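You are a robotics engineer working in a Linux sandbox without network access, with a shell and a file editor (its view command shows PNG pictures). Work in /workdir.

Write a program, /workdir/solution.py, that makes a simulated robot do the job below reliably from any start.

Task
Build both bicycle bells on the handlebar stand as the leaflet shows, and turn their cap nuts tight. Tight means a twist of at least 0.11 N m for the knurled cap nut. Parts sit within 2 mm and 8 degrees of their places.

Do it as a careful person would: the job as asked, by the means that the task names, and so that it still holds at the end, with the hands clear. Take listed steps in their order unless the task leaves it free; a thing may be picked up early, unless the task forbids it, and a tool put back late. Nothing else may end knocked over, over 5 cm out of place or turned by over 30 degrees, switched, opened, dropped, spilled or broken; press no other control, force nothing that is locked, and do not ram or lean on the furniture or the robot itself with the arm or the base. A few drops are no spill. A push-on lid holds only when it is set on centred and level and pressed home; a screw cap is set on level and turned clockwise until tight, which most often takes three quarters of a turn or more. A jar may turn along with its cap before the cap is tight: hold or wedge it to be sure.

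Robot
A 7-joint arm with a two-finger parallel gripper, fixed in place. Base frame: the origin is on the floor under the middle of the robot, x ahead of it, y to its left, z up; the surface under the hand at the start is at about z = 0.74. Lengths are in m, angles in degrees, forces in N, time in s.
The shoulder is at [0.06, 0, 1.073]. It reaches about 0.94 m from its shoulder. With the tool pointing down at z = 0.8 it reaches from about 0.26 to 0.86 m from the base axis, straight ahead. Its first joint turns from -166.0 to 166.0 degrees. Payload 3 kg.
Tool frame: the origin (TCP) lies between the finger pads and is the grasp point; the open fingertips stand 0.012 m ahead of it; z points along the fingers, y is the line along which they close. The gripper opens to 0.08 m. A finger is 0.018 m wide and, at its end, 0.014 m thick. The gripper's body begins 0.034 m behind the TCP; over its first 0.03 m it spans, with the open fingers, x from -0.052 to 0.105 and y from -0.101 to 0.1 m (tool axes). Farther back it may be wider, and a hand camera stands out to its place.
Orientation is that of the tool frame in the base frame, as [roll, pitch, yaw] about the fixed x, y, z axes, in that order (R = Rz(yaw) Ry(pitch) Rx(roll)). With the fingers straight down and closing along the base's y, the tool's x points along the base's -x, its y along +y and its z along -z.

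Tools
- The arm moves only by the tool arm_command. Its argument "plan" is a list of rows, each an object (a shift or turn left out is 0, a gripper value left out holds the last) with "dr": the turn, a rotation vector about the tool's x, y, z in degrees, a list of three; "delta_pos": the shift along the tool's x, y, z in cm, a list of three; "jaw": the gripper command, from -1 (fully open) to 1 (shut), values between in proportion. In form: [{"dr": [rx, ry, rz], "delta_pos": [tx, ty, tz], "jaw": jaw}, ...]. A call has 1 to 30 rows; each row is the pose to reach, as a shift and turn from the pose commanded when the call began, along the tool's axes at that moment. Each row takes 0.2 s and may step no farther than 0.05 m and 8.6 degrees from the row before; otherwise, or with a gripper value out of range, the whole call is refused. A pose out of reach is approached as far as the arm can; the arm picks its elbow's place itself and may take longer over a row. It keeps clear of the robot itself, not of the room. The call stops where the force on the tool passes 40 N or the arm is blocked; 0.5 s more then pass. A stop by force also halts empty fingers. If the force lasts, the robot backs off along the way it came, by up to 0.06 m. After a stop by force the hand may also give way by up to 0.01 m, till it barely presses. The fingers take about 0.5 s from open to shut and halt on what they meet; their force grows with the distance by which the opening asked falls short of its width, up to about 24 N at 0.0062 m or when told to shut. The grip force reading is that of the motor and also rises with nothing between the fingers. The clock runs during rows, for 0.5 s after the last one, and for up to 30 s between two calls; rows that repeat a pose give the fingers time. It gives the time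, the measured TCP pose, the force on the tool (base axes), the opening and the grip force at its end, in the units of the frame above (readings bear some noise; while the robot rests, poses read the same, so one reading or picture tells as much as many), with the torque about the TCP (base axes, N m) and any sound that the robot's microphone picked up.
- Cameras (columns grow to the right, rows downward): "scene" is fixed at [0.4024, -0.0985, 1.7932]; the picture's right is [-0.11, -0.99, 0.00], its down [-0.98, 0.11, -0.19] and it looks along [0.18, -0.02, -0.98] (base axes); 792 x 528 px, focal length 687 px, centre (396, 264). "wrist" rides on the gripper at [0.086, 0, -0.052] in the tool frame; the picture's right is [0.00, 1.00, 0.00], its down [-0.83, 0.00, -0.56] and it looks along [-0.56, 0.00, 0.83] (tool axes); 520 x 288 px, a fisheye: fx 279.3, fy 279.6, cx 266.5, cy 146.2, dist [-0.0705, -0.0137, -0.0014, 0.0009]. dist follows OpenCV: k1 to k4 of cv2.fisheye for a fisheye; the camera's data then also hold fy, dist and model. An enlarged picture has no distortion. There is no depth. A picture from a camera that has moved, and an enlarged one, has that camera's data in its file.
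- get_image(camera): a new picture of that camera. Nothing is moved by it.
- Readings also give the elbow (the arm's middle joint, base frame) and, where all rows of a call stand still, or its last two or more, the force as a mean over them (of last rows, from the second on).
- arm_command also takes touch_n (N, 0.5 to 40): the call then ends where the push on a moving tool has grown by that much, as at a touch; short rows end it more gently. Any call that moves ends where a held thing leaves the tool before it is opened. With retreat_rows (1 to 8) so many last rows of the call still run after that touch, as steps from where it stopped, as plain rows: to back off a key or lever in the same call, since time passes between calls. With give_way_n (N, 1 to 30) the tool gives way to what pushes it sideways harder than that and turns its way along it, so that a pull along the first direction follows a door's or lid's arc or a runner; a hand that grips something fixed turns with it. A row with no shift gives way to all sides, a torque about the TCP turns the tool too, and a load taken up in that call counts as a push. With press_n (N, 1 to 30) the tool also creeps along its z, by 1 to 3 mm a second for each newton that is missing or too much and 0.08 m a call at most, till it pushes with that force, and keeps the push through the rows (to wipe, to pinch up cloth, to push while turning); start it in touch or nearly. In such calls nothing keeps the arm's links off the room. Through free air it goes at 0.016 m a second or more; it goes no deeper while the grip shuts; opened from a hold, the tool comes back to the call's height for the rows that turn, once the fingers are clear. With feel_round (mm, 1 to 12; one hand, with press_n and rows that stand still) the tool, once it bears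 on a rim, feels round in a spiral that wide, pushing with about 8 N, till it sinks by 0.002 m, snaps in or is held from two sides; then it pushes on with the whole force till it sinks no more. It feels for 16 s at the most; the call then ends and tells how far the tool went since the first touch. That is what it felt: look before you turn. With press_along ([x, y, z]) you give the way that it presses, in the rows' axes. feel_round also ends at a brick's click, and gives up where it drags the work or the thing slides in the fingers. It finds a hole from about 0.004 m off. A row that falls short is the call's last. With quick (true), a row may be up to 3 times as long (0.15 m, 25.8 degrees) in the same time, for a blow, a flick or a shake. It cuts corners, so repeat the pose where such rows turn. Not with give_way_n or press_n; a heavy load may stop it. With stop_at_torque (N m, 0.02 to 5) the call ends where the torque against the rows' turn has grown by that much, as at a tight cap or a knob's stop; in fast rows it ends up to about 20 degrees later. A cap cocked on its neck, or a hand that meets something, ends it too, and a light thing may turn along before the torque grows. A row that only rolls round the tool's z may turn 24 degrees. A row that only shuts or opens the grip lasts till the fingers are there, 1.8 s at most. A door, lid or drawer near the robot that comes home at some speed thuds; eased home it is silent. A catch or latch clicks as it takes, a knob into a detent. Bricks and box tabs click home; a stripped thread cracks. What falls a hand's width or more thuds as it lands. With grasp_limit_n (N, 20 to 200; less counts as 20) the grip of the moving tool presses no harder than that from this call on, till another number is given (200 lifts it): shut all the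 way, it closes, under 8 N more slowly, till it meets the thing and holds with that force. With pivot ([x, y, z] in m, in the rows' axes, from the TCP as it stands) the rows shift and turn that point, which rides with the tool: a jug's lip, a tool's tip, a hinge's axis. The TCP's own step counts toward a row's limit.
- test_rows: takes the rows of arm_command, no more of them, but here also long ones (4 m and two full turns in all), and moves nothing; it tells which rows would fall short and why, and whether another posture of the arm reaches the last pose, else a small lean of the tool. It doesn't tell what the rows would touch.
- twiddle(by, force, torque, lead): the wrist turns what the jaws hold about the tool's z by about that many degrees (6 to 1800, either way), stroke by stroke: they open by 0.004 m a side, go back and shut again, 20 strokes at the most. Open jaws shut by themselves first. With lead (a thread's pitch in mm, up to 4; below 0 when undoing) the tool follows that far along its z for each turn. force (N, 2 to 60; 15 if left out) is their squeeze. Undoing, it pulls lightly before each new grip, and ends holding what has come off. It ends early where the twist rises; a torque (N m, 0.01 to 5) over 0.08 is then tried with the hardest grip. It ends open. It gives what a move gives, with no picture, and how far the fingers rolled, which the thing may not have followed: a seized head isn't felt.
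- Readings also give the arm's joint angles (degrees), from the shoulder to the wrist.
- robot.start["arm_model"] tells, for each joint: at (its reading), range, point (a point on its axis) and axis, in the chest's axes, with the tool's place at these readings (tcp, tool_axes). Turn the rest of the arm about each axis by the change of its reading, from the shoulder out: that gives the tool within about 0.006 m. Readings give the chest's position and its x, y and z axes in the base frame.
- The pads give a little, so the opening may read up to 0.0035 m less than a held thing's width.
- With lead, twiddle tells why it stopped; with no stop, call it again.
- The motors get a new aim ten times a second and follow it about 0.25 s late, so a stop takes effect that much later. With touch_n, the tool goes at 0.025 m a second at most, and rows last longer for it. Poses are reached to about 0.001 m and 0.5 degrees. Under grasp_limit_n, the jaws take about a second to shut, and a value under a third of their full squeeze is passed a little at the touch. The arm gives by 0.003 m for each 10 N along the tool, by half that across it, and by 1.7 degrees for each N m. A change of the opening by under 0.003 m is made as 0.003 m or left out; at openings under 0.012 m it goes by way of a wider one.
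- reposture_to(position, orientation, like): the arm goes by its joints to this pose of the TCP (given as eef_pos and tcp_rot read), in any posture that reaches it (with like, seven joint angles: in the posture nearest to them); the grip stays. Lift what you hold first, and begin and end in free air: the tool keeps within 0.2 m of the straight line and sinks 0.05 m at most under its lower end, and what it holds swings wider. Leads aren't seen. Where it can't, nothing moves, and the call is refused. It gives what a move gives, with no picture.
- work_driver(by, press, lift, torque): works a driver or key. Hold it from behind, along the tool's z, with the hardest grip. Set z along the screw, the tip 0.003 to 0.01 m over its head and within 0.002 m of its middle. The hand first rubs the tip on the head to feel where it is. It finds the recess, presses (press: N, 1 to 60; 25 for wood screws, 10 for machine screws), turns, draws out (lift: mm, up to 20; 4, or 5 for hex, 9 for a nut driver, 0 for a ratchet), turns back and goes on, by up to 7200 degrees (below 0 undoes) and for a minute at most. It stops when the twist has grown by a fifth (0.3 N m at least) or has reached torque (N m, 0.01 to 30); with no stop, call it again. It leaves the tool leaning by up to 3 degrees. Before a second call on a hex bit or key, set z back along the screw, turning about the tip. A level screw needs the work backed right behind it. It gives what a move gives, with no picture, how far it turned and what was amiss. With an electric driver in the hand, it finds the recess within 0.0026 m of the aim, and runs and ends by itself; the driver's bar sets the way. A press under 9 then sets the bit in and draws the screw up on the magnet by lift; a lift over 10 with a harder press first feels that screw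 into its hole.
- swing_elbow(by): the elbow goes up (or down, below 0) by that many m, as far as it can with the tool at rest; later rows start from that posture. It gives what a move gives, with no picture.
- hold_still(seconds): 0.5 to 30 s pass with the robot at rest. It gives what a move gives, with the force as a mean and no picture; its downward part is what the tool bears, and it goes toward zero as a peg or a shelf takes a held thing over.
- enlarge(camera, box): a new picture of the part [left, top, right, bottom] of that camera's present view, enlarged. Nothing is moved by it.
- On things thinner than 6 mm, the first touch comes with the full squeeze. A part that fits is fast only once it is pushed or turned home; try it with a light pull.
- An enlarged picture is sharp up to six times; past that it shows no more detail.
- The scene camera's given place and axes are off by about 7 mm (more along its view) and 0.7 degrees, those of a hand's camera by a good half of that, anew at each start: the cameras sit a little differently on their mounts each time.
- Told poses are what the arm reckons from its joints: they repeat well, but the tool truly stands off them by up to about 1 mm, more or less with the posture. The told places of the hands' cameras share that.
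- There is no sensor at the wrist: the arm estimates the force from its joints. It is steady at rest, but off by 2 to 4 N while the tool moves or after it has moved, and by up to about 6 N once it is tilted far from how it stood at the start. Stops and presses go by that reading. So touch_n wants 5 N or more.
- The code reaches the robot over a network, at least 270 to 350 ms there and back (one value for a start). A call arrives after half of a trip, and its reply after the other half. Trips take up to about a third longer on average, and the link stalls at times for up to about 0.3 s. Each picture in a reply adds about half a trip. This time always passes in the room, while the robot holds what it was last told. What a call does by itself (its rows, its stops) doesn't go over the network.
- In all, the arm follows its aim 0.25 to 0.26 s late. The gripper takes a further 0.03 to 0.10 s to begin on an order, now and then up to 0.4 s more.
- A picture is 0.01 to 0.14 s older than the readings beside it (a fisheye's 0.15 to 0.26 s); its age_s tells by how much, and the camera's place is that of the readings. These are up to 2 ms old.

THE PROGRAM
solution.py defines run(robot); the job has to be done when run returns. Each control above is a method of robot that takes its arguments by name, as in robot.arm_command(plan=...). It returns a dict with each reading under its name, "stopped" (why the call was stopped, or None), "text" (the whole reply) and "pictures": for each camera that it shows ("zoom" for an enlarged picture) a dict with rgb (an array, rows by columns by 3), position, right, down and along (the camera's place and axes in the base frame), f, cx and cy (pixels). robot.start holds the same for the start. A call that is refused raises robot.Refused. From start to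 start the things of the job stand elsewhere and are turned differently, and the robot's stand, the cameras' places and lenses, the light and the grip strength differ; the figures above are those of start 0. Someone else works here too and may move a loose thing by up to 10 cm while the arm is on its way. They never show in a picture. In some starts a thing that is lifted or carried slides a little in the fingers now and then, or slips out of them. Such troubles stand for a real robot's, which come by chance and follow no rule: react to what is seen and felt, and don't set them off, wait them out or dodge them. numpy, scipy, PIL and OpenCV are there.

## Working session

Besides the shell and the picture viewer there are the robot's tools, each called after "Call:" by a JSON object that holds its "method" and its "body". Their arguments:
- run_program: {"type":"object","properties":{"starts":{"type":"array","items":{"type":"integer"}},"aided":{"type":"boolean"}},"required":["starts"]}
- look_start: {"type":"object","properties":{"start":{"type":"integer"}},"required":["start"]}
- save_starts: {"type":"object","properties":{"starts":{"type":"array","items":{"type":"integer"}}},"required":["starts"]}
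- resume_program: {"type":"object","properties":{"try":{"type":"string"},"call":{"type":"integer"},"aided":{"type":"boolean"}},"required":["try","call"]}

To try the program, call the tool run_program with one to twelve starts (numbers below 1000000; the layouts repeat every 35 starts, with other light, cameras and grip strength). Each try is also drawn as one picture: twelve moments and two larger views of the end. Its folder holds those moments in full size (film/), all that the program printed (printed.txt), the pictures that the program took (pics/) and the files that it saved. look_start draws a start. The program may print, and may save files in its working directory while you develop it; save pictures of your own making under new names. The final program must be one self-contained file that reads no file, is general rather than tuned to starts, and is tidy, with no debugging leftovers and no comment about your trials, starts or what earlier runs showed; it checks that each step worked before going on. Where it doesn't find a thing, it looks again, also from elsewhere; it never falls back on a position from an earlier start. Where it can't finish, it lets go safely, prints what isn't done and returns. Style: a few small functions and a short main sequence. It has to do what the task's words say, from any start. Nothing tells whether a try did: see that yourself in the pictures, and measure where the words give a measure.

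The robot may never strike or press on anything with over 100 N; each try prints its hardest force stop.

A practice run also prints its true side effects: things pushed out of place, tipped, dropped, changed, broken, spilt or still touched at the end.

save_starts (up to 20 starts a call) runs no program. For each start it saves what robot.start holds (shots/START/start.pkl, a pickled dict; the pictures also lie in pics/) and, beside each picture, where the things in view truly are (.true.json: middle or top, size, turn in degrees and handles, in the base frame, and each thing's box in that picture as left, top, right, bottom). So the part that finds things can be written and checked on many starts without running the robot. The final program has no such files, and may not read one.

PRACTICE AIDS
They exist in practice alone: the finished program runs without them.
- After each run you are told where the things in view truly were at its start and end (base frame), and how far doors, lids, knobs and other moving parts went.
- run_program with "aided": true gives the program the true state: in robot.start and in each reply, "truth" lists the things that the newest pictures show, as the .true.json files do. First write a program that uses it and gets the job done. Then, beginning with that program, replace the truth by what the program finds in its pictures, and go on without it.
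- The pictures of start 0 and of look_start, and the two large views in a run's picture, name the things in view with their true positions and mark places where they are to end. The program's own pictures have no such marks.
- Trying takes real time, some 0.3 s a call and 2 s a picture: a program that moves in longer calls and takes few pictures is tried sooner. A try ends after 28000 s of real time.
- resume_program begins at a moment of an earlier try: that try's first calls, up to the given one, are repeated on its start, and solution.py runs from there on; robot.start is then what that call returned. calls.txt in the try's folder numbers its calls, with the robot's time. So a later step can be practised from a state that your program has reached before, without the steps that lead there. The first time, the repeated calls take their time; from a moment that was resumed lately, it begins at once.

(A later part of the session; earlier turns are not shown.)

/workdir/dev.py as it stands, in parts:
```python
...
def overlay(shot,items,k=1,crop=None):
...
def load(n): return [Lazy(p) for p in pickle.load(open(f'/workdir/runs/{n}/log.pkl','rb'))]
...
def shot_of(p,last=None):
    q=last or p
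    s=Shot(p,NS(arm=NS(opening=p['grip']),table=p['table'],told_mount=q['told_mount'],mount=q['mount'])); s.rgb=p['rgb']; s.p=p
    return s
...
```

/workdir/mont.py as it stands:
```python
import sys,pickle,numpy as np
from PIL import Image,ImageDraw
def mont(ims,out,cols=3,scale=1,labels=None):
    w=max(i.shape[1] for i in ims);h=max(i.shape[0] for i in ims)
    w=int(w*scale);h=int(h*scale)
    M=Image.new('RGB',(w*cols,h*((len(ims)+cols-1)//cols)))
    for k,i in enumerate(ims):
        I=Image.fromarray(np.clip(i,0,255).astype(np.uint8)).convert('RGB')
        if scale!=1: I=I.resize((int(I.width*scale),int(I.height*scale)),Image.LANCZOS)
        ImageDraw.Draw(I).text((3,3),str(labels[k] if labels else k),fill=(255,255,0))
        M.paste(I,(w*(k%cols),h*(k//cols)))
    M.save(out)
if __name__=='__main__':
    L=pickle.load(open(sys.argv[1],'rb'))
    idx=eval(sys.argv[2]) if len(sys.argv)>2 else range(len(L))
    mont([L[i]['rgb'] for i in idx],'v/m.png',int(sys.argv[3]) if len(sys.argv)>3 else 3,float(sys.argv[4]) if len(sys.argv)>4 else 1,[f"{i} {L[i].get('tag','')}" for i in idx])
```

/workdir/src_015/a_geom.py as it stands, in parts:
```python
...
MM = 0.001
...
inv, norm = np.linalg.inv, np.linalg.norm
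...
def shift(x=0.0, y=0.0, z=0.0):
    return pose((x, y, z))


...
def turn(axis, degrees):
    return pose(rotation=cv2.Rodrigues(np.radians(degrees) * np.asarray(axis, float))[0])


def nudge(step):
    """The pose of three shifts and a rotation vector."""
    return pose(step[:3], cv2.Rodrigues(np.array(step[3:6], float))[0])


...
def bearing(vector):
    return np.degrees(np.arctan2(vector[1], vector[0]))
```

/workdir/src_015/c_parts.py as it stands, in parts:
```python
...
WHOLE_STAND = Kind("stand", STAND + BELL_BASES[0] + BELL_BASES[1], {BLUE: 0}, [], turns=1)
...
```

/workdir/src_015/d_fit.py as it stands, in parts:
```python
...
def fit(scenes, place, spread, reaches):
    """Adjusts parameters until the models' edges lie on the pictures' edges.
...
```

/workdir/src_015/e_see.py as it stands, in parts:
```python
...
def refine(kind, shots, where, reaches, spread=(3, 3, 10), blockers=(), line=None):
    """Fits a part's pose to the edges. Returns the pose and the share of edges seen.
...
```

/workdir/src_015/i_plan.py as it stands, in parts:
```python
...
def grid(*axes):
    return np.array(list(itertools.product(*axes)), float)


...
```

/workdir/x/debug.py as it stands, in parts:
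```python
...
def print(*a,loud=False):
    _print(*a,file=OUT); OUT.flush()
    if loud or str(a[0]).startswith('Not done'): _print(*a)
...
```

```bash
cd /workdir && cat > felt.py <<'E'
import sys,re,glob
rows=[]
for f in sorted(glob.glob('runs/%s_start*/trace.txt'%sys.argv[1])):
    L=open(f).read().split('\n')
    for i,l in enumerate(L):
        if 'examine' in l: kind=l.split('examine')[1].split('[')[0].strip()
        if 'grasp cost' in l: p=int(re.search(r'pitch (\d+)',l).group(1)); off=re.findall(r'\[.*\]',l)
        if 'insert miss' in l:
            nx=[x for x in L[i+1:i+4] if 'felt miss' in x]
            rows.append((kind.split()[-1],p,f[5:-10].replace('start',''),l.split()[0],re.sub(' +',' ',l.split('miss')[1]),re.sub(' +',' ',nx[0].split('miss')[1].split('F')[0])+' %ds'%(int(nx[0].split()[0])-int(l.split()[0])) if nx else '',off))
import collections
c=collections.Counter((r[0],bool(r[5])) for r in rows); print(sorted(c.items()))
for r in sorted(rows):
    if eval(sys.argv[2]): print(*r)
E
python felt.py '01[56]' "r[5] and (r[1]>3 or r[0] not in ('dome',))" | cut -c1-150
```

```text
[(('dome', False), 7), (('dome', True), 33), (('gear', False), 25), (('gear', True), 18), (('lever', False), 35), (('lever', True), 7), (('nut', False
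dome 4 015_24 664  [-0.9 -0.2 11.6] F [-1.2 -2.7 0.2] True  [-1.4 -0.5 0.7]  3s ['[0. 0. 7.]']
dome 4 016_37 592  [ 0.1 0.1 11. ] F [-1.5 -2.1 1.1] True  [-0.1 -0.4 -0.6]  4s ['[-2. -0.  7.]']
dome 8 016_50 633  [-0.1 0.1 12. ] F [ 0.5 -0.3 1.9] True  [-0.2 -0.6 0.2]  3s ['[0. 0. 7.]']
dome 12 015_21 629  [-0. 0.1 11.8] F [-0.6 -1.8 0.6] True  [-0.6 -0.4 0.6]  3s ['[-2.  0.  8.]']
dome 12 015_34 650  [-0.1 -0.4 11.3] F [ 0.5 -1.7 3.1] True  [-0.8 -0.4 -0.1]  4s ['[-4. -0.  8.]']
dome 12 016_42 559  [ 0.1 -0. 12. ] F [2.8 1.1 1.7] True  [-0.4 -0.9 -0.3]  3s ['[ 2. -0.  7.]']
dome 16 015_28 765  [ 0.2 -0.2 11.9] F [ 0.7 -0.6 2.7] True  [-0.6 -0.3 0.1]  3s ['[-7. -0.  9.]']
dome 20 015_0 909  [ 0.3 -0.2 12.2] F [0.5 0.1 1.8] True  [-0.7 -0.2 0.5]  3s ['[-2. -0.  8.]']
dome 20 016_50 570  [-0.6 -0. 11.9] F [-2.3 -3.4 1.6] True  [-1.1 -0.1 -0.4]  4s ['[2. 0. 8.]']
dome 28 015_1 710  [ 0.1 0.3 12.5] F [-2.7 -0.1 0.2] True  [-0.7 -0.6 1.1]  3s ['[-4. -0.  8.]']
gear 0 015_0 516  [ 0.1 -0.6 9.7] F [0.5 1. 0.9] True  [-0.7 -0.6 1.5]  3s ['[-0.  0. 10.]']
gear 0 015_21 296  [0.2 0.3 8. ] F [ 0.6 -1.8 0.8] True  [0.1 0.1 0.1]  2s ['[-2.  0. 10.]']
gear 0 015_24 226  [0.5 0. 8.1] F [-2.8 -0.4 -1. ] True  [-0.2 -0.5 0.1]  6s ['[ 0.  0. 10.]']
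gear 0 015_25 206  [-0.4 -0.5 7.9] F [ 0.6 -0.1 -0.3] True  [-0.7 -0.2 -0.2]  7s ['[-0.  0. 10.]']
gear 0 015_28 296  [-0.3 -0.5 8.3] F [1.6 0.9 0.5] True  [-0.4 -0.6 0.8]  8s ['[-0. -0. 10.]']
gear 0 015_28 365  [0.2 0.2 7.7] F [ 0.3 -1.8 2.3] True  [-0.6 -0.5 0.3]  18s ['[-0. -0. 10.]']
gear 0 015_4 433  [-0.7 -0.3 8. ] F [ 0.3 -2. 0.8] True  [-1.5 -0.8 0.8]  17s ['[-0.  0. 10.]']
gear 0 015_8 195  [0.5 0.2 8.7] F [-0.5 0.7 2.5] True  [-0. -0.5 0.7]  3s ['[ 0. -0. 10.]']
gear 0 016_37 323  [0. 0.4 7.5] F [-1.3 -2.8 -0.1] True  [ 0.3 -0.7 0.2]  8s ['[-0. -0. 10.]']
gear 0 016_41 396  [0.1 0.5 8.9] F [-0.7 -3.1 1.7] True  [-0.8 0.6 1.3]  3s ['[-0. -0. 10.]']
gear 0 016_42 245  [ 0.1 -0.2 8.7] F [2.7 1.4 2.3] True  [-0.1 -0.9 0.4]  3s ['[ 0. -0. 10.]']
gear 0 016_49 316  [0. 0. 9.3] F [-2.5 -2. 6.1] True  [-0.6 -0.1 1.2]  3s ['[ 0.  0. 10.]']
gear 0 016_55 248  [-0.3 -0.4 7.7] F [-6.1 1. 1.8] True  [-0.4 -0.7 0.4]  7s ['[-0.  0. 10.]']
gear 0 016_55 310  [ 0.1 -0.1 8.9] F [-1.7 0.3 0.2] True  [-0.8 -0.2 0.8]  3s ['[ 0.  0. 10.]']
gear 0 016_57 207  [-0.3 0.3 8.9] F [ 0.6 -0.1 1.8] True  [-0.4 -0.5 0.6]  3s ['[ 0.  0. 10.]']
gear 28 016_46 253  [0.2 0.5 9.7] F [-0.6 0.6 2.3] True  [-2.2 -1.4 0.9]  5s ['[ 7.  0. 10.]']
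gear 28 016_52 348  [ 0.3 0.3 10. ] F [-0.2 1.3 1.3] True  [-8. 3.7 1. ]  10s ['[ 7.  0. 10.]']
gear 40 016_46 388  [ 0.6 -2.4 12.3] F [-0.4 -0.9 0.6] True  [-4.8 -7.5 0.6]  7s ['[-5.5  0.   9. ]']
lever 0 015_28 242  [ 0.6 -0.6 8.9] F [ 0.8 -1.3 0.9] True  [ 0.2 -0.7 1. ]  3s ['[-0.  0.  6.]']
lever 0 015_8 95  [0.5 0.1 8.9] F [ 1.6 -1. 2.1] True  [ 0.3 -0.1 0.1]  3s ['[0. 0. 6.]']
lever 4 015_10 110  [0.3 0.3 8.8] F [ 0.3 -0.7 -0.3] True  [0.1 0.2 0.2]  3s ['[0. 0. 6.]']
lever 4 015_10 162  [-0.1 1. 9.3] F [-0.4 -2. 0.2] True  [-0.2 1. -0.1]  3s ['[-0. -0.  6.]']
lever 8 015_21 148  [0.1 0. 9.5] F [ 1.4 -2. 2.9] True  [-0.5 0. 0.4]  3s ['[-0.  0.  7.]']
lever 12 015_1 108  [-0.1 0.2 9.9] F [ 0.4 3.7 -0.8] True  [ 0.6 -0.5 -0.1]  8s ['[-0.  0.  7.]']
lever 12 015_28 99  [0.6 0.3 8.3] F [ 2.2 -1.4 2.3] True  [-1.1 -0.4 -0.6]  15s ['[-2.  0.  7.]']
nut 0 015_21 1238  [0.1 0.7 1.5] F [-1.4 -1. 4.9] False  [-0.6 -0.5 0.7]  6s ['[-0.  0.  9.]']
nut 0 016_44 836  [ 0.1 -0.5 1.7] F [-0.7 -0.2 -0.7] True  [ 0.1 -0.2 -0.3]  6s ['[0. 0. 9.]']
nut 0 016_46 1121  [-0.2 0.2 1.4] F [-3.5 1.2 5.3] False  [-0.4 0. -1.3]  5s ['[-0. -0.  9.]']
spacer 0 015_34 586  [ 0.1 -0.1 4.3] F [ 1.2 -2.2 -0.4] True  [-0.2 -0.1 0.1]  5s ['[ 0.  0. 10.]']
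striker 0 015_1 444  [-0. -0.1 29.5] F [-1.4 1.6 0.7] True  [-0.5 -0.3 -1.3]  4s ['[-0. -0. 10.]']
striker 0 015_10 349  [ 0.3 -0.6 29.7] F [-1. -2.3 -1.2] True  [-0. -0.8 -0.7]  4s ['[-4.  0. 10.]']
striker 0 015_10 512  [-0.3 -0.3 30. ] F [-0.9 -2.6 -0.8] True  [-0.5 -0.9 -0.4]  4s ['[ 0.  0. 10.]']
striker 0 015_21 358  [ 0.2 0.2 29.9] F [ 0.7 -0.6 -0.5] True  [-0.7 -0.4 0.2]  6s ['[ 0.  0. 10.]']
striker 0 015_25 481  [-0.1 0.2 29.7] F [0.2 0.6 0.5] True  [-0.5 0.7 -0.1]  3s ['[-0.  0. 10.]']
striker 0 015_34 364  [ 0.3 -0.1 30.1] F [0.2 0.2 2.5] True  [-0.2 -0.5 -0.3]  4s ['[ 0.  0. 10.]']
striker 0 015_34 462  [-0.1 -0. 29.9] F [ 1.1 -1.5 2.9] True  [-0.4 0.1 -0.5]  4s ['[ 0. -0. 10.]']
striker 0 015_8 462  [ 0.3 -0.1 30.2] F [-0.2 0.2 1.7] True  [-0.2 -0.6 0.1]  4s ['[-0. -0. 10.]']
striker 0 016_37 378  [ 0.1 -0.2 21.3] F [-1. -1. 1.2] True  [-0.4 -0.8 0.3]  8s ['[ 0.  0. 10.]']
striker 0 016_41 448  [-0.1 -0.4 22.2] F [-1.1 -0.9 1.2] True  [-0.1 -0.7 0.6]  3s ['[ 0.  0. 10.]']
striker 0 016_42 341  [ 0.2 -0.3 30.4] F [ 1.7 0.8 -0.7] True  [-0.9 -0.8 -0.5]  4s ['[-0. -0. 10.]']
striker 0 016_42 396  [ 0.4 0.2 31.7] F [2.5 1.2 4.1] True  [-1.6 -0.9 -0.4]  7s ['[ 0. -0. 10.]']
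striker 0 016_44 425  [ 0.1 -0.1 30.5] F [-0.9 0.2 2.6] True  [-1.1 -0.7 0.1]  4s ['[ 0.  0. 10.]']
striker 0 016_46 673  [-0.7 -0.2 21.6] F [-1.1 -0.3 1.8] True  [-0.7 0.4 -0.2]  4s ['[-0.  0. 10.]']
striker 0 016_46 735  [-0.2 0.1 29.5] F [-1.1 0.3 1.2] True  [-0.8 -0.2 -1.5]  13s ['[-0.  0. 10.]']
striker 0 016_49 416  [-0.2 0.8 29.8] F [-0.3 0.2 0.2] True  [-2.1 -0.2 -0.2]  19s ['[-0.  0. 10.]']
striker 0 016_49 480  [-0.2 0.6 29.6] F [ 0.6 -0.3 -0.2] True  [-0.9 0.2 0.2]  5s ['[-0.  0. 10.]']
striker 0 016_50 351  [-0.3 -0.3 21.6] F [-1.4 -1.6 2.3] True  [-0.6 -0.4 -0.2]  4s ['[ 0. -0. 10.]']
striker 0 016_51 405  [ 0.1 0. 30.2] F [0.3 1. 0.4] True  [-0.6 -0.5 -0.2]  4s ['[-2. -0. 11.]']
striker 0 016_57 399  [ 0.3 0.3 31. ] F [-1.3 0.6 3.6] True  [-0.6 -0.1 -0.4]  5s ['[-0.  0. 10.]']
striker 4 016_41 554  [-0.2 0.4 21.9] F [-1. 2.5 3.5] True  [-0.6 1.5 0.2]  4s ['[ 0.  0. 10.]']
striker 4 016_50 408  [-0.1 -0.2 29.8] F [-1.4 -1.1 -0.2] True  [-0.7 -1.3 0.4]  7s ['[-0.  0. 10.]']
striker 4 016_55 411  [-0.1 0. 30. ] F [-4.3 -0.8 7.6] True  [-0.7 -0.4 0.7]  9s ['[-0.  0. 11.]']
striker 12 015_25 328  [ 0.7 -1.1 23.1] F [ 2.8 0.7 -0.4] True  [ 1. -1. -0.8]  8s ['[ 5.5  0.  10. ]']
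```

```bash
cd /workdir && export OMP_NUM_THREADS=1 OPENBLAS_NUM_THREADS=1 && cat > ins.py <<'E'
import sys,re,glob,pickle,numpy as np
np.set_printoptions(precision=2,suppress=True,linewidth=160)
def vec(l,k=0): return np.array(re.findall(r'\[(.*?)\]',l)[k].split(),float)
rows=[]
for f in sorted(glob.glob('runs/%s_start*/trace.txt'%sys.argv[1])):
    L=open(f).read().split('\n')
    try: P=pickle.load(open(f.replace('trace.txt','log.pkl'),'rb'))
    except Exception: continue
    for i,l in enumerate(L):
        if 'examine' in l: kind=l.split('examine')[1].split('[')[0].strip().split()[-1]
        if 'grasp cost' in l: p=int(re.search(r'pitch (\d+)',l).group(1)); looks=[]
        if 'pre-grasp' in l: pre=vec(l)@P[int(l.split('#')[1].split()[0])]['tcp'][1]
        if 'in hand' in l: looks.append(vec(l))
        if 'bell share' in l: bell=vec(l)
        if 'insert miss' in l and p<10:
            R=P[int(l.split('#')[1].split()[0])]['tcp'][1]
            nx=[x for x in L[i+1:i+4] if 'felt miss' in x]
            rows.append((kind,bool(nx),np.r_[looks[0][[0,2]],sum(looks[1:])[[0,2]],(bell@R),vec(l)@R,vec(nx[0] if nx else l)@R],f[5:-10]))
print('cols: look1 x z | look2 x z | bell xyz | insert xyz | final xyz (tool axes)')
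for k in sorted({r[0] for r in rows}):
    for fe in (False,True):
        A=np.array([r[2] for r in rows if r[0]==k and r[1]==fe])
        if len(A): print('%-8s'%k,fe,'%3d'%len(A),np.median(A,0),' sd',A.std(0)[[0,2,4,5,10,11]])
E
python ins.py '01[56]'
```

```text
cols: look1 x z | look2 x z | bell xyz | insert xyz | final xyz (tool axes)
dome     False   7 [ 0.5  -0.6   0.    0.    0.17 -0.18 -0.18  0.55  0.04 -0.17  0.55  0.04 -0.17]  sd [0.32 0.06 0.17 0.3  0.29 0.19]
dome     True  26 [  0.45  -0.55   0.     0.    -0.04  -0.05   0.01   0.47   0.01 -11.33   0.63  -0.07   0.13]  sd [0.43 0.11 0.44 0.39 0.44 0.3 ]
gear     False  25 [ 0.3  -0.3   0.1  -0.1   0.1   0.06 -0.1   0.01 -0.05 -0.2   0.01 -0.05 -0.2 ]  sd [0.37 0.15 0.25 0.32 0.27 0.26]
gear     True  15 [ 0.4  -0.3   0.5  -0.4  -0.04 -0.   -0.1   0.11 -0.11 -8.29  0.73 -0.06 -0.6 ]  sd [0.22 0.33 0.3  0.35 0.38 0.21]
lever    False  30 [ 0.1  -0.05  0.15 -0.15  0.09 -0.01 -0.01  0.11 -0.04 -0.51  0.11 -0.04 -0.51]  sd [0.31 0.3  0.22 0.19 0.29 0.26]
lever    True   5 [ 0.1   0.2   0.5  -0.3   0.16 -0.    0.01  0.49 -0.15 -8.9   0.25  0.2  -0.2 ]  sd [0.2  0.2  0.07 0.08 0.3  0.35]
nut      False  37 [-0.5   0.3  -0.1   0.    0.14 -0.23  0.   -0.15  0.05 -0.09 -0.15  0.05 -0.09]  sd [0.32 0.11 0.34 0.47 0.41 0.2 ]
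nut      True   3 [-0.8   0.4   0.1  -0.1  -0.02  0.43 -0.2   0.13  0.21 -1.5   0.47 -0.    0.3 ]  sd [0.33 0.05 0.16 0.19 0.33 0.13]
spacer   False  39 [-0.2   0.    0.    0.    0.03  0.    0.09 -0.22 -0.01  0.   -0.22 -0.01  0.  ]  sd [0.28 0.08 0.27 0.42 0.18 0.25]
spacer   True   1 [ 0.    0.4  -0.1   0.1  -0.01  0.    0.2  -0.   -0.13 -4.3   0.19 -0.12 -0.09]  sd [0. 0. 0. 0. 0. 0.]
striker  False  15 [ 0.2  -0.2   0.3  -0.2   0.06  0.16 -0.1   0.32 -0.11  0.1   0.32 -0.11  0.1 ]  sd [0.68 0.83 0.26 0.52 0.5  0.27]
striker  True  23 [  0.4   -0.2    0.3   -0.3   -0.08   0.04  -0.     0.27  -0.07 -29.75   0.77  -0.04   0.19]  sd [0.6  0.6  0.22 0.29 0.41 0.43]
```

```bash
cd /workdir && export OMP_NUM_THREADS=1 OPENBLAS_NUM_THREADS=1 && ls runs/016_start52 | head; grep -n -E "^ *[0-9]+" runs/016_start52/calls.txt | awk '$0 ~ /3[45][0-9]\./' | cut -c1-260 | head; cat > v2.py <<'E'
from dev import *
ims=[];names=[]
for a in sys.argv[1:]:
    n,idx=a.split(':'); L=load(n)
    for i in idx.split(','): ims.append(cv2.resize(L[int(i)]['rgb'],(400,400),interpolation=cv2.INTER_AREA)); names.append(f'{n[9:]} {i}')
mont(ims,'v/m.png',4,1,names)
E
python v2.py 016_start52:50,51,52,54 016_start46:57,58,59,61
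```

```text
calls.txt
extra.pkl
film
film.png
log.pkl
pics
printed.txt
solution.py
trace.txt
167:167 341.2 s reposture_to
168:168 344.2 s arm_command
169:169 344.6 s enlarge
170:170 345.3 s enlarge
171:171 346.8 s arm_command
172:172 348.5 s arm_command
173:173 357.9 s arm_command
174:174 359.3 s arm_command
```

View /workdir/v/m.png

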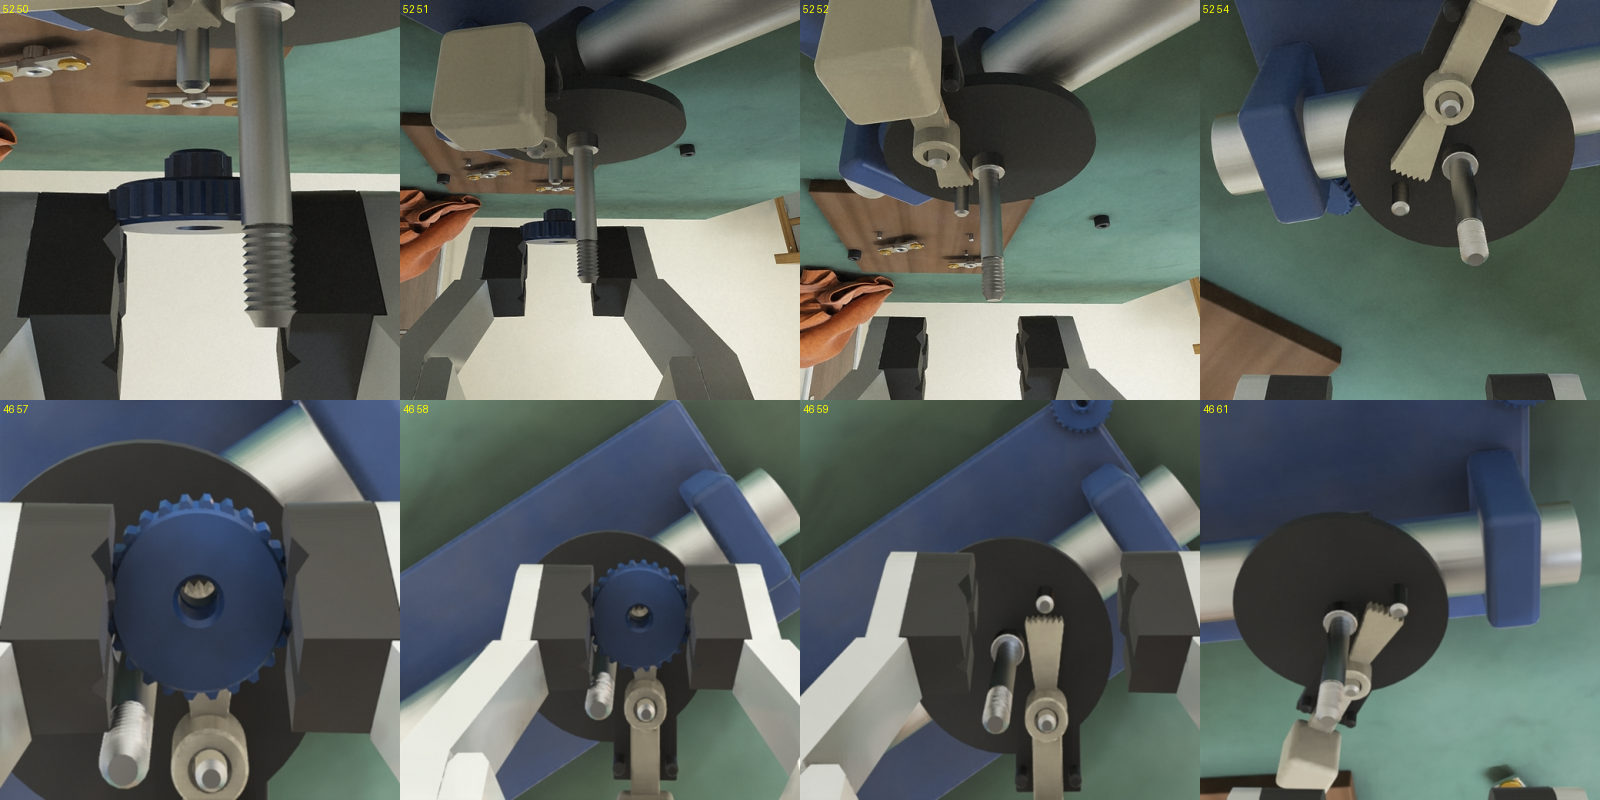

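```bash
cd /workdir && export OMP_NUM_THREADS=1 OPENBLAS_NUM_THREADS=1
python v2.py 016_start58:0,1,2,3,5,7,8,9
```

```text
(no output)
```

View /workdir/v/m.png

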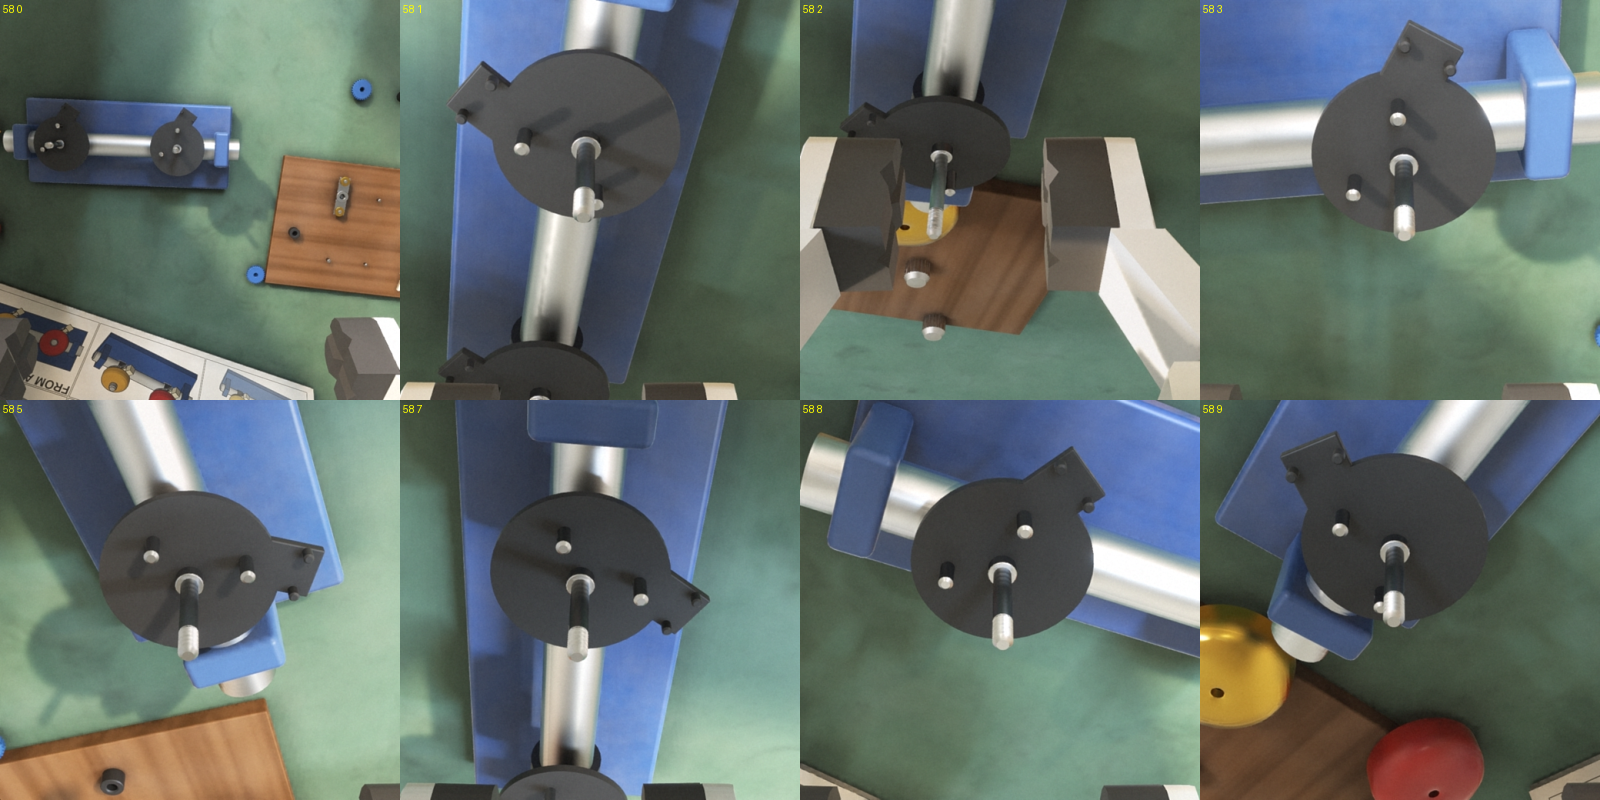

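```bash
cd /workdir && export OMP_NUM_THREADS=1 OPENBLAS_NUM_THREADS=1 && grep -h calibration runs/01[456]_start*/trace.txt | tr '\n' ' '; cat > t7.py <<'E'
from dev import *
import os
def calib_data(r):
    L=load(r); idx=next(i for i,p in enumerate(L) if p['tcp'][0][2]<1)
    last=L[idx+9]
    S=[shot_of(L[i],dict(told_mount=last['told_mount'],mount=last['told_mount'])) for i in range(idx,idx+9)]
    shots=[S[i] for i in (0,2,4,6,7,8)]; fs=[S[i] for i in (1,3,5)]
    a,b=shots[0].tool[:3,3],shots[3].tool[:3,3]
    stand=shift(*((a+b)/2-(0.095+.0674)*Z))@turn(Z,bearing(b-a))
    return L,shots,fs,stand,last['told_mount']
if __name__=='__main__':
    L,shots,finger_shots,stand,mount=calib_data(sys.argv[1]); told=mount
    print(stand[:3,3],bearing(stand[:3,0]))
    hands = [(shot, shot.fingers, ()) for shot in finger_shots]
    x, sh = fit(hands, lambda x: [inv(mount @ shift(*x))] * len(hands), [0.005] * 3, (6, 5, 4, 3, 2, 1.5, 1))
    print('fingers',x/MM,sh); mount=mount@shift(*x)
    ims=[cv2.resize(overlay(s,[(s.fingers,inv(m),[])],2),(400,400),interpolation=cv2.INTER_AREA) for s,m in zip(finger_shots+finger_shots[:1],[mount]*3+[told])]
    for where in (stand,):
        scenes = [(shot, WHOLE_STAND.solids, [(shot.fingers, inv(where) @ shot.tool)]) for shot in shots]
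        x, sh = fit(scenes, lambda x: [inv(shot.tool @ mount) @ where @ nudge(x) for shot in shots],[0.01, 0.01, 0.003, 1e-4, 1e-4, 0.03], (8, 6, 4, 3, 2))
        print('stand',x[:3]/MM,np.degrees(x[3:]),sh); where=where@nudge(x)
        x, share = fit(scenes + hands, lambda x: [inv(shot.tool @ mount @ nudge(x[:6])) @ where @ nudge(x[6:]) for shot in shots]
                           + [inv(mount @ nudge(x[:6]))] * len(hands), [0.002] * 3 + [0.007] * 3 + [0.003] * 3 + [0.001, 0.001, 0.01], (2, 1.5, 1, 0.7, 0.5))
        print(x[:3]/MM,np.degrees(x[3:6]),x[6:9]/MM,np.degrees(x[9:]),share)
        ims+=[cv2.resize(overlay(s,[(WHOLE_STAND.solids,inv(s.tool@mount@nudge(x[:6]))@where@nudge(x[6:]),[])],2),(400,400),interpolation=cv2.INTER_AREA) for s in shots[:4]]
    mont(ims,'v/m.png',4,1,['']*8)
E
python t7.py 016_start58
```

```text
calibration [0.29, 0.19] calibration [0.3, 0.21] calibration [0.32, 0.21] calibration [0.33, 0.24] calibration [0.26, 0.19] calibration [0.32, 0.22] calibration [0.33, 0.23] calibration [0.31, 0.23] calibration [0.31, 0.21] calibration [0.3, 0.21] calibration [0.3, 0.21] calibration [0.3, 0.19] calibration [0.28, 0.2] calibration [0.32, 0.23] calibration [0.29, 0.21] calibration [0.28, 0.19] calibration [0.3, 0.21] calibration [0.27, 0.19] calibration [0.31, 0.21] calibration [0.13, 0.29] calibration [0.26, 0.19] calibration [0.29, 0.22] calibration [0.31, 0.21] calibration [0.3, 0.21] calibration [0.31, 0.21] calibration [0.33, 0.23] calibration [0.33, 0.22] calibration [0.33, 0.24] calibration [0.29, 0.2] calibration [0.11, 0.09] calibration [0.12, 0.09] [0.46  0.422 0.739] -38.227161104719585
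fingers [-0.377 -0.626 -1.251] 0.14418932653364266
stand [-0.745 -0.131  0.383] [ 0.    -0.     1.033] 0.09088180744749254
[-0.896  0.007 -0.196] [-0.079  0.332 -0.359] [0.016 0.201 0.122] [ 0.008 -0.015  0.083] 0.11224256797931267
```

View /workdir/v/m.png

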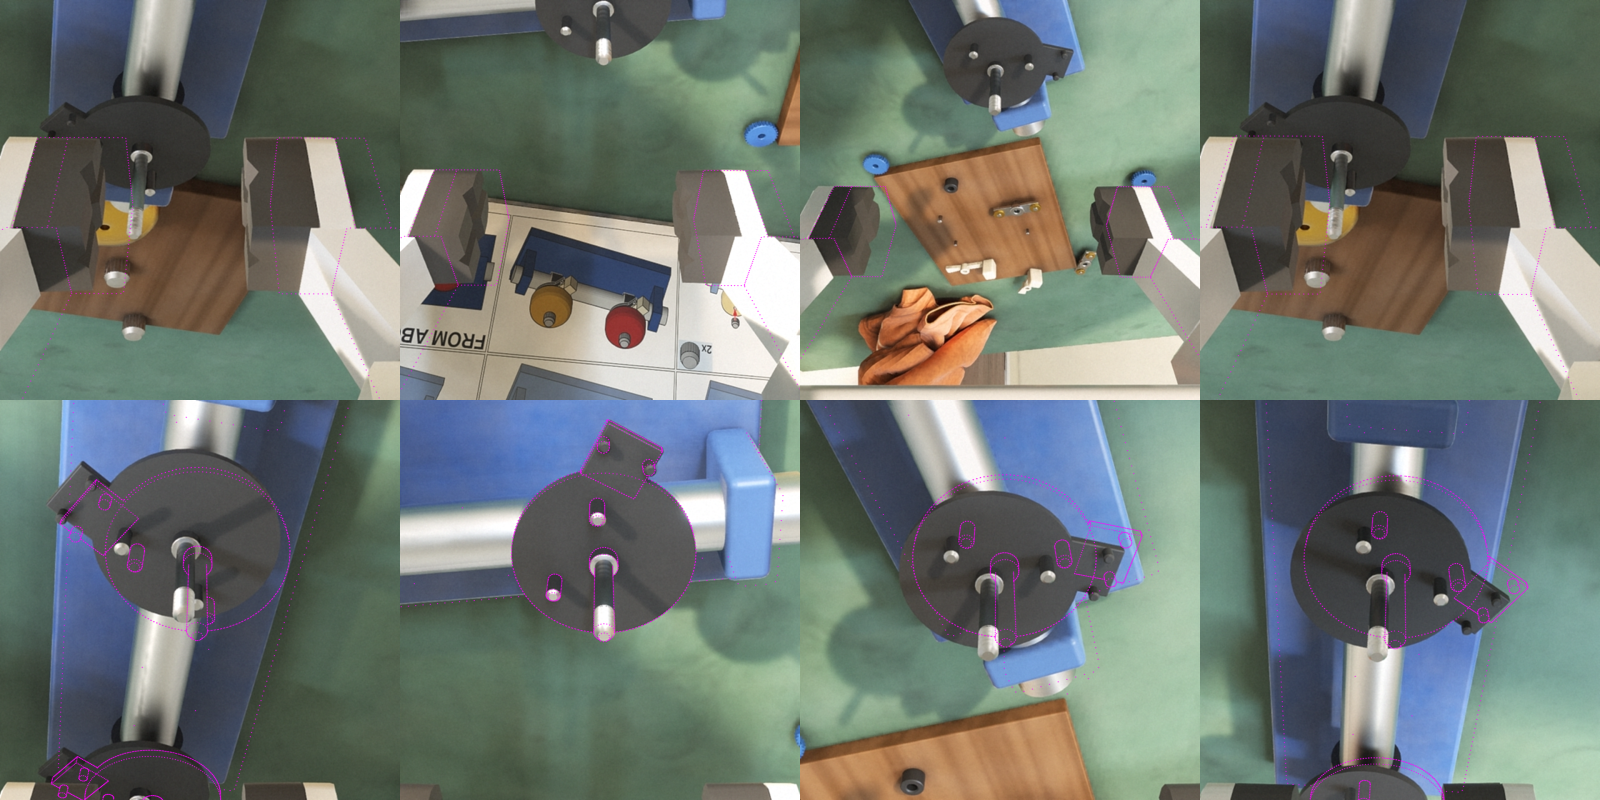

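```bash
cd /workdir && export OMP_NUM_THREADS=1 OPENBLAS_NUM_THREADS=1 && cat > t8.py <<'E'
from t7 import *
def go(r,extra=np.eye(4)):
    L,shots,finger_shots,stand,mount=calib_data(r); true_told=mount; mount=mount@extra; t=time.time()
    hands = [(shot, shot.fingers, ()) for shot in finger_shots]
    res=[]
    for start in [mount@shift(*o) for o in grid(range(-9,10,3),(-6,-2,2,6),[0])*MM]:
        x, sh = fit(hands, lambda x: [inv(start @ shift(*x))] * len(hands), [0.003,.003,.006], (3, 2.5, 2, 1.5, 1, 1))
        res.append((sh,start@shift(*x)))
    res.sort(key=lambda r:-r[0]); mount=res[0][1]
    others=[r_[0] for r_ in res if norm((r_[1]-mount)[:3,3])>1.5*MM]
    out='%s fingers %s %.2f n=%d next %.2f %.1fs'%(r,((inv(true_told)@mount)[:3,3]/MM).round(1),res[0][0],len(res)-len(others),max(others+[0]),time.time()-t)
    for where in (stand,stand@turn(Z,180)):
        scenes = [(shot, WHOLE_STAND.solids, [(shot.fingers, inv(where) @ shot.tool)]) for shot in shots]
        x, sh = fit(scenes, lambda x: [inv(shot.tool @ mount) @ where @ nudge(x) for shot in shots],[0.01, 0.01, 0.003, 1e-4, 1e-4, 0.03], (8, 6, 4, 3, 2))
        where=where@nudge(x)
        x, share = fit(scenes + hands, lambda x: [inv(shot.tool @ mount @ nudge(x[:6])) @ where @ nudge(x[6:]) for shot in shots]
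                           + [inv(mount @ nudge(x[:6]))] * len(hands), [0.002] * 3 + [0.007] * 3 + [0.003] * 3 + [0.001, 0.001, 0.01], (2, 1.5, 1, 0.7, 0.5))
        m,w=mount@nudge(x[:6]),where@nudge(x[6:])
        for s in shots: s.camera=s.tool@m
        bs=np.median([refine(KINDS['bell'],[s],w,(1,.5),(1,.5,.3))[1] for s in shots])
        out+=' | %.2f bell %.2f rot %.1f'%(share,bs,np.degrees(norm(x[3:6])))
    print(out,flush=True)
if __name__=='__main__':
    for r in sys.argv[1:]: go(r)
E
R=$(ls runs | grep -E "^01[56]_"); (python t8.py $(echo $R | cut -d' ' -f1-11) > /tmp/a.txt 2>&1 &  python t8.py $(echo $R | cut -d' ' -f12-) > /tmp/b.txt 2>&1; wait); cat /tmp/a.txt /tmp/b.txt
```

```text
015_start0 fingers [ 2.5 -1.  -0.8] 0.35 n=4 next 0.18 2.1s | 0.31 bell 0.33 rot 0.3 | 0.21 bell 0.19 rot 0.3
015_start1 fingers [ 0.1 -3.1 -4.8] 0.15 n=1 next 0.12 2.3s | 0.28 bell 0.32 rot 0.3 | 0.19 bell 0.21 rot 0.3
015_start10 fingers [ 1.   1.4 -3.6] 0.37 n=3 next 0.18 1.9s | 0.30 bell 0.31 rot 0.1 | 0.21 bell 0.20 rot 0.1
015_start21 fingers [-0.5  0.2  0.1] 0.38 n=4 next 0.23 2.0s | 0.30 bell 0.35 rot 0.3 | 0.19 bell 0.21 rot 0.3
015_start24 fingers [ 2.5  2.9 -5. ] 0.38 n=4 next 0.16 2.2s | 0.28 bell 0.33 rot 0.3 | 0.20 bell 0.21 rot 0.2
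015_start25 fingers [-1.9  1.1  0.7] 0.34 n=4 next 0.21 2.1s | 0.32 bell 0.33 rot 0.3 | 0.24 bell 0.22 rot 0.3
015_start28 fingers [-5.   1.5 -3.6] 0.35 n=4 next 0.17 2.1s | 0.29 bell 0.32 rot 0.5 | 0.21 bell 0.20 rot 0.5
015_start34 fingers [-1.5  2.  -1.4] 0.33 n=2 next 0.15 2.4s | 0.28 bell 0.34 rot 0.5 | 0.19 bell 0.21 rot 0.5
015_start4 fingers [-2.5 -4.5 -1.3] 0.37 n=4 next 0.13 1.9s | 0.30 bell 0.35 rot 0.2 | 0.21 bell 0.22 rot 0.2
015_start8 fingers [-0.3  3.6  2.9] 0.32 n=2 next 0.13 2.1s | 0.27 bell 0.31 rot 0.3 | 0.19 bell 0.19 rot 0.3
016_start37 fingers [-2.4  4.5  5. ] 0.32 n=2 next 0.20 2.2s | 0.31 bell 0.35 rot 0.4 | 0.21 bell 0.21 rot 0.4
016_start41 fingers [-1.9  0.1 -4.8] 0.33 n=4 next 0.13 1.9s | 0.13 bell 0.15 rot 0.8 | 0.29 bell 0.31 rot 0.8
016_start42 fingers [ 0.9 -6.8  5.6] 0.34 n=1 next 0.12 2.3s | 0.28 bell 0.32 rot 0.4 | 0.20 bell 0.21 rot 0.4
016_start44 fingers [-1.2  0.5 -6.9] 0.32 n=2 next 0.17 2.0s | 0.29 bell 0.32 rot 0.6 | 0.22 bell 0.21 rot 0.6
016_start46 fingers [-2.1 -0.3  1.4] 0.33 n=4 next 0.21 2.0s | 0.31 bell 0.33 rot 0.6 | 0.21 bell 0.21 rot 0.6
016_start49 fingers [0.9 3.  3.9] 0.34 n=4 next 0.11 2.0s | 0.30 bell 0.34 rot 0.5 | 0.21 bell 0.23 rot 0.5
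016_start50 fingers [-1.  -2.6 -3.1] 0.39 n=3 next 0.20 2.0s | 0.31 bell 0.34 rot 0.3 | 0.21 bell 0.21 rot 0.3
016_start51 fingers [0.2 0.6 4.2] 0.37 n=1 next 0.24 2.1s | 0.33 bell 0.34 rot 0.4 | 0.23 bell 0.22 rot 0.3
016_start52 fingers [-1.9  0.4 -0.7] 0.36 n=4 next 0.13 2.0s | 0.33 bell 0.34 rot 0.3 | 0.22 bell 0.21 rot 0.3
016_start55 fingers [-4.  -0.4 10.5] 0.21 n=1 next 0.11 1.9s | 0.33 bell 0.33 rot 0.5 | 0.24 bell 0.22 rot 0.5
016_start57 fingers [-1.  -2.8  3.5] 0.35 n=4 next 0.19 2.0s | 0.29 bell 0.32 rot 0.3 | 0.20 bell 0.19 rot 0.3
016_start58 fingers [ 4.6 -0.5 -1.2] 0.36 n=4 next 0.14 2.1s | 0.31 bell 0.33 rot 0.3 | 0.22 bell 0.21 rot 0.3
```

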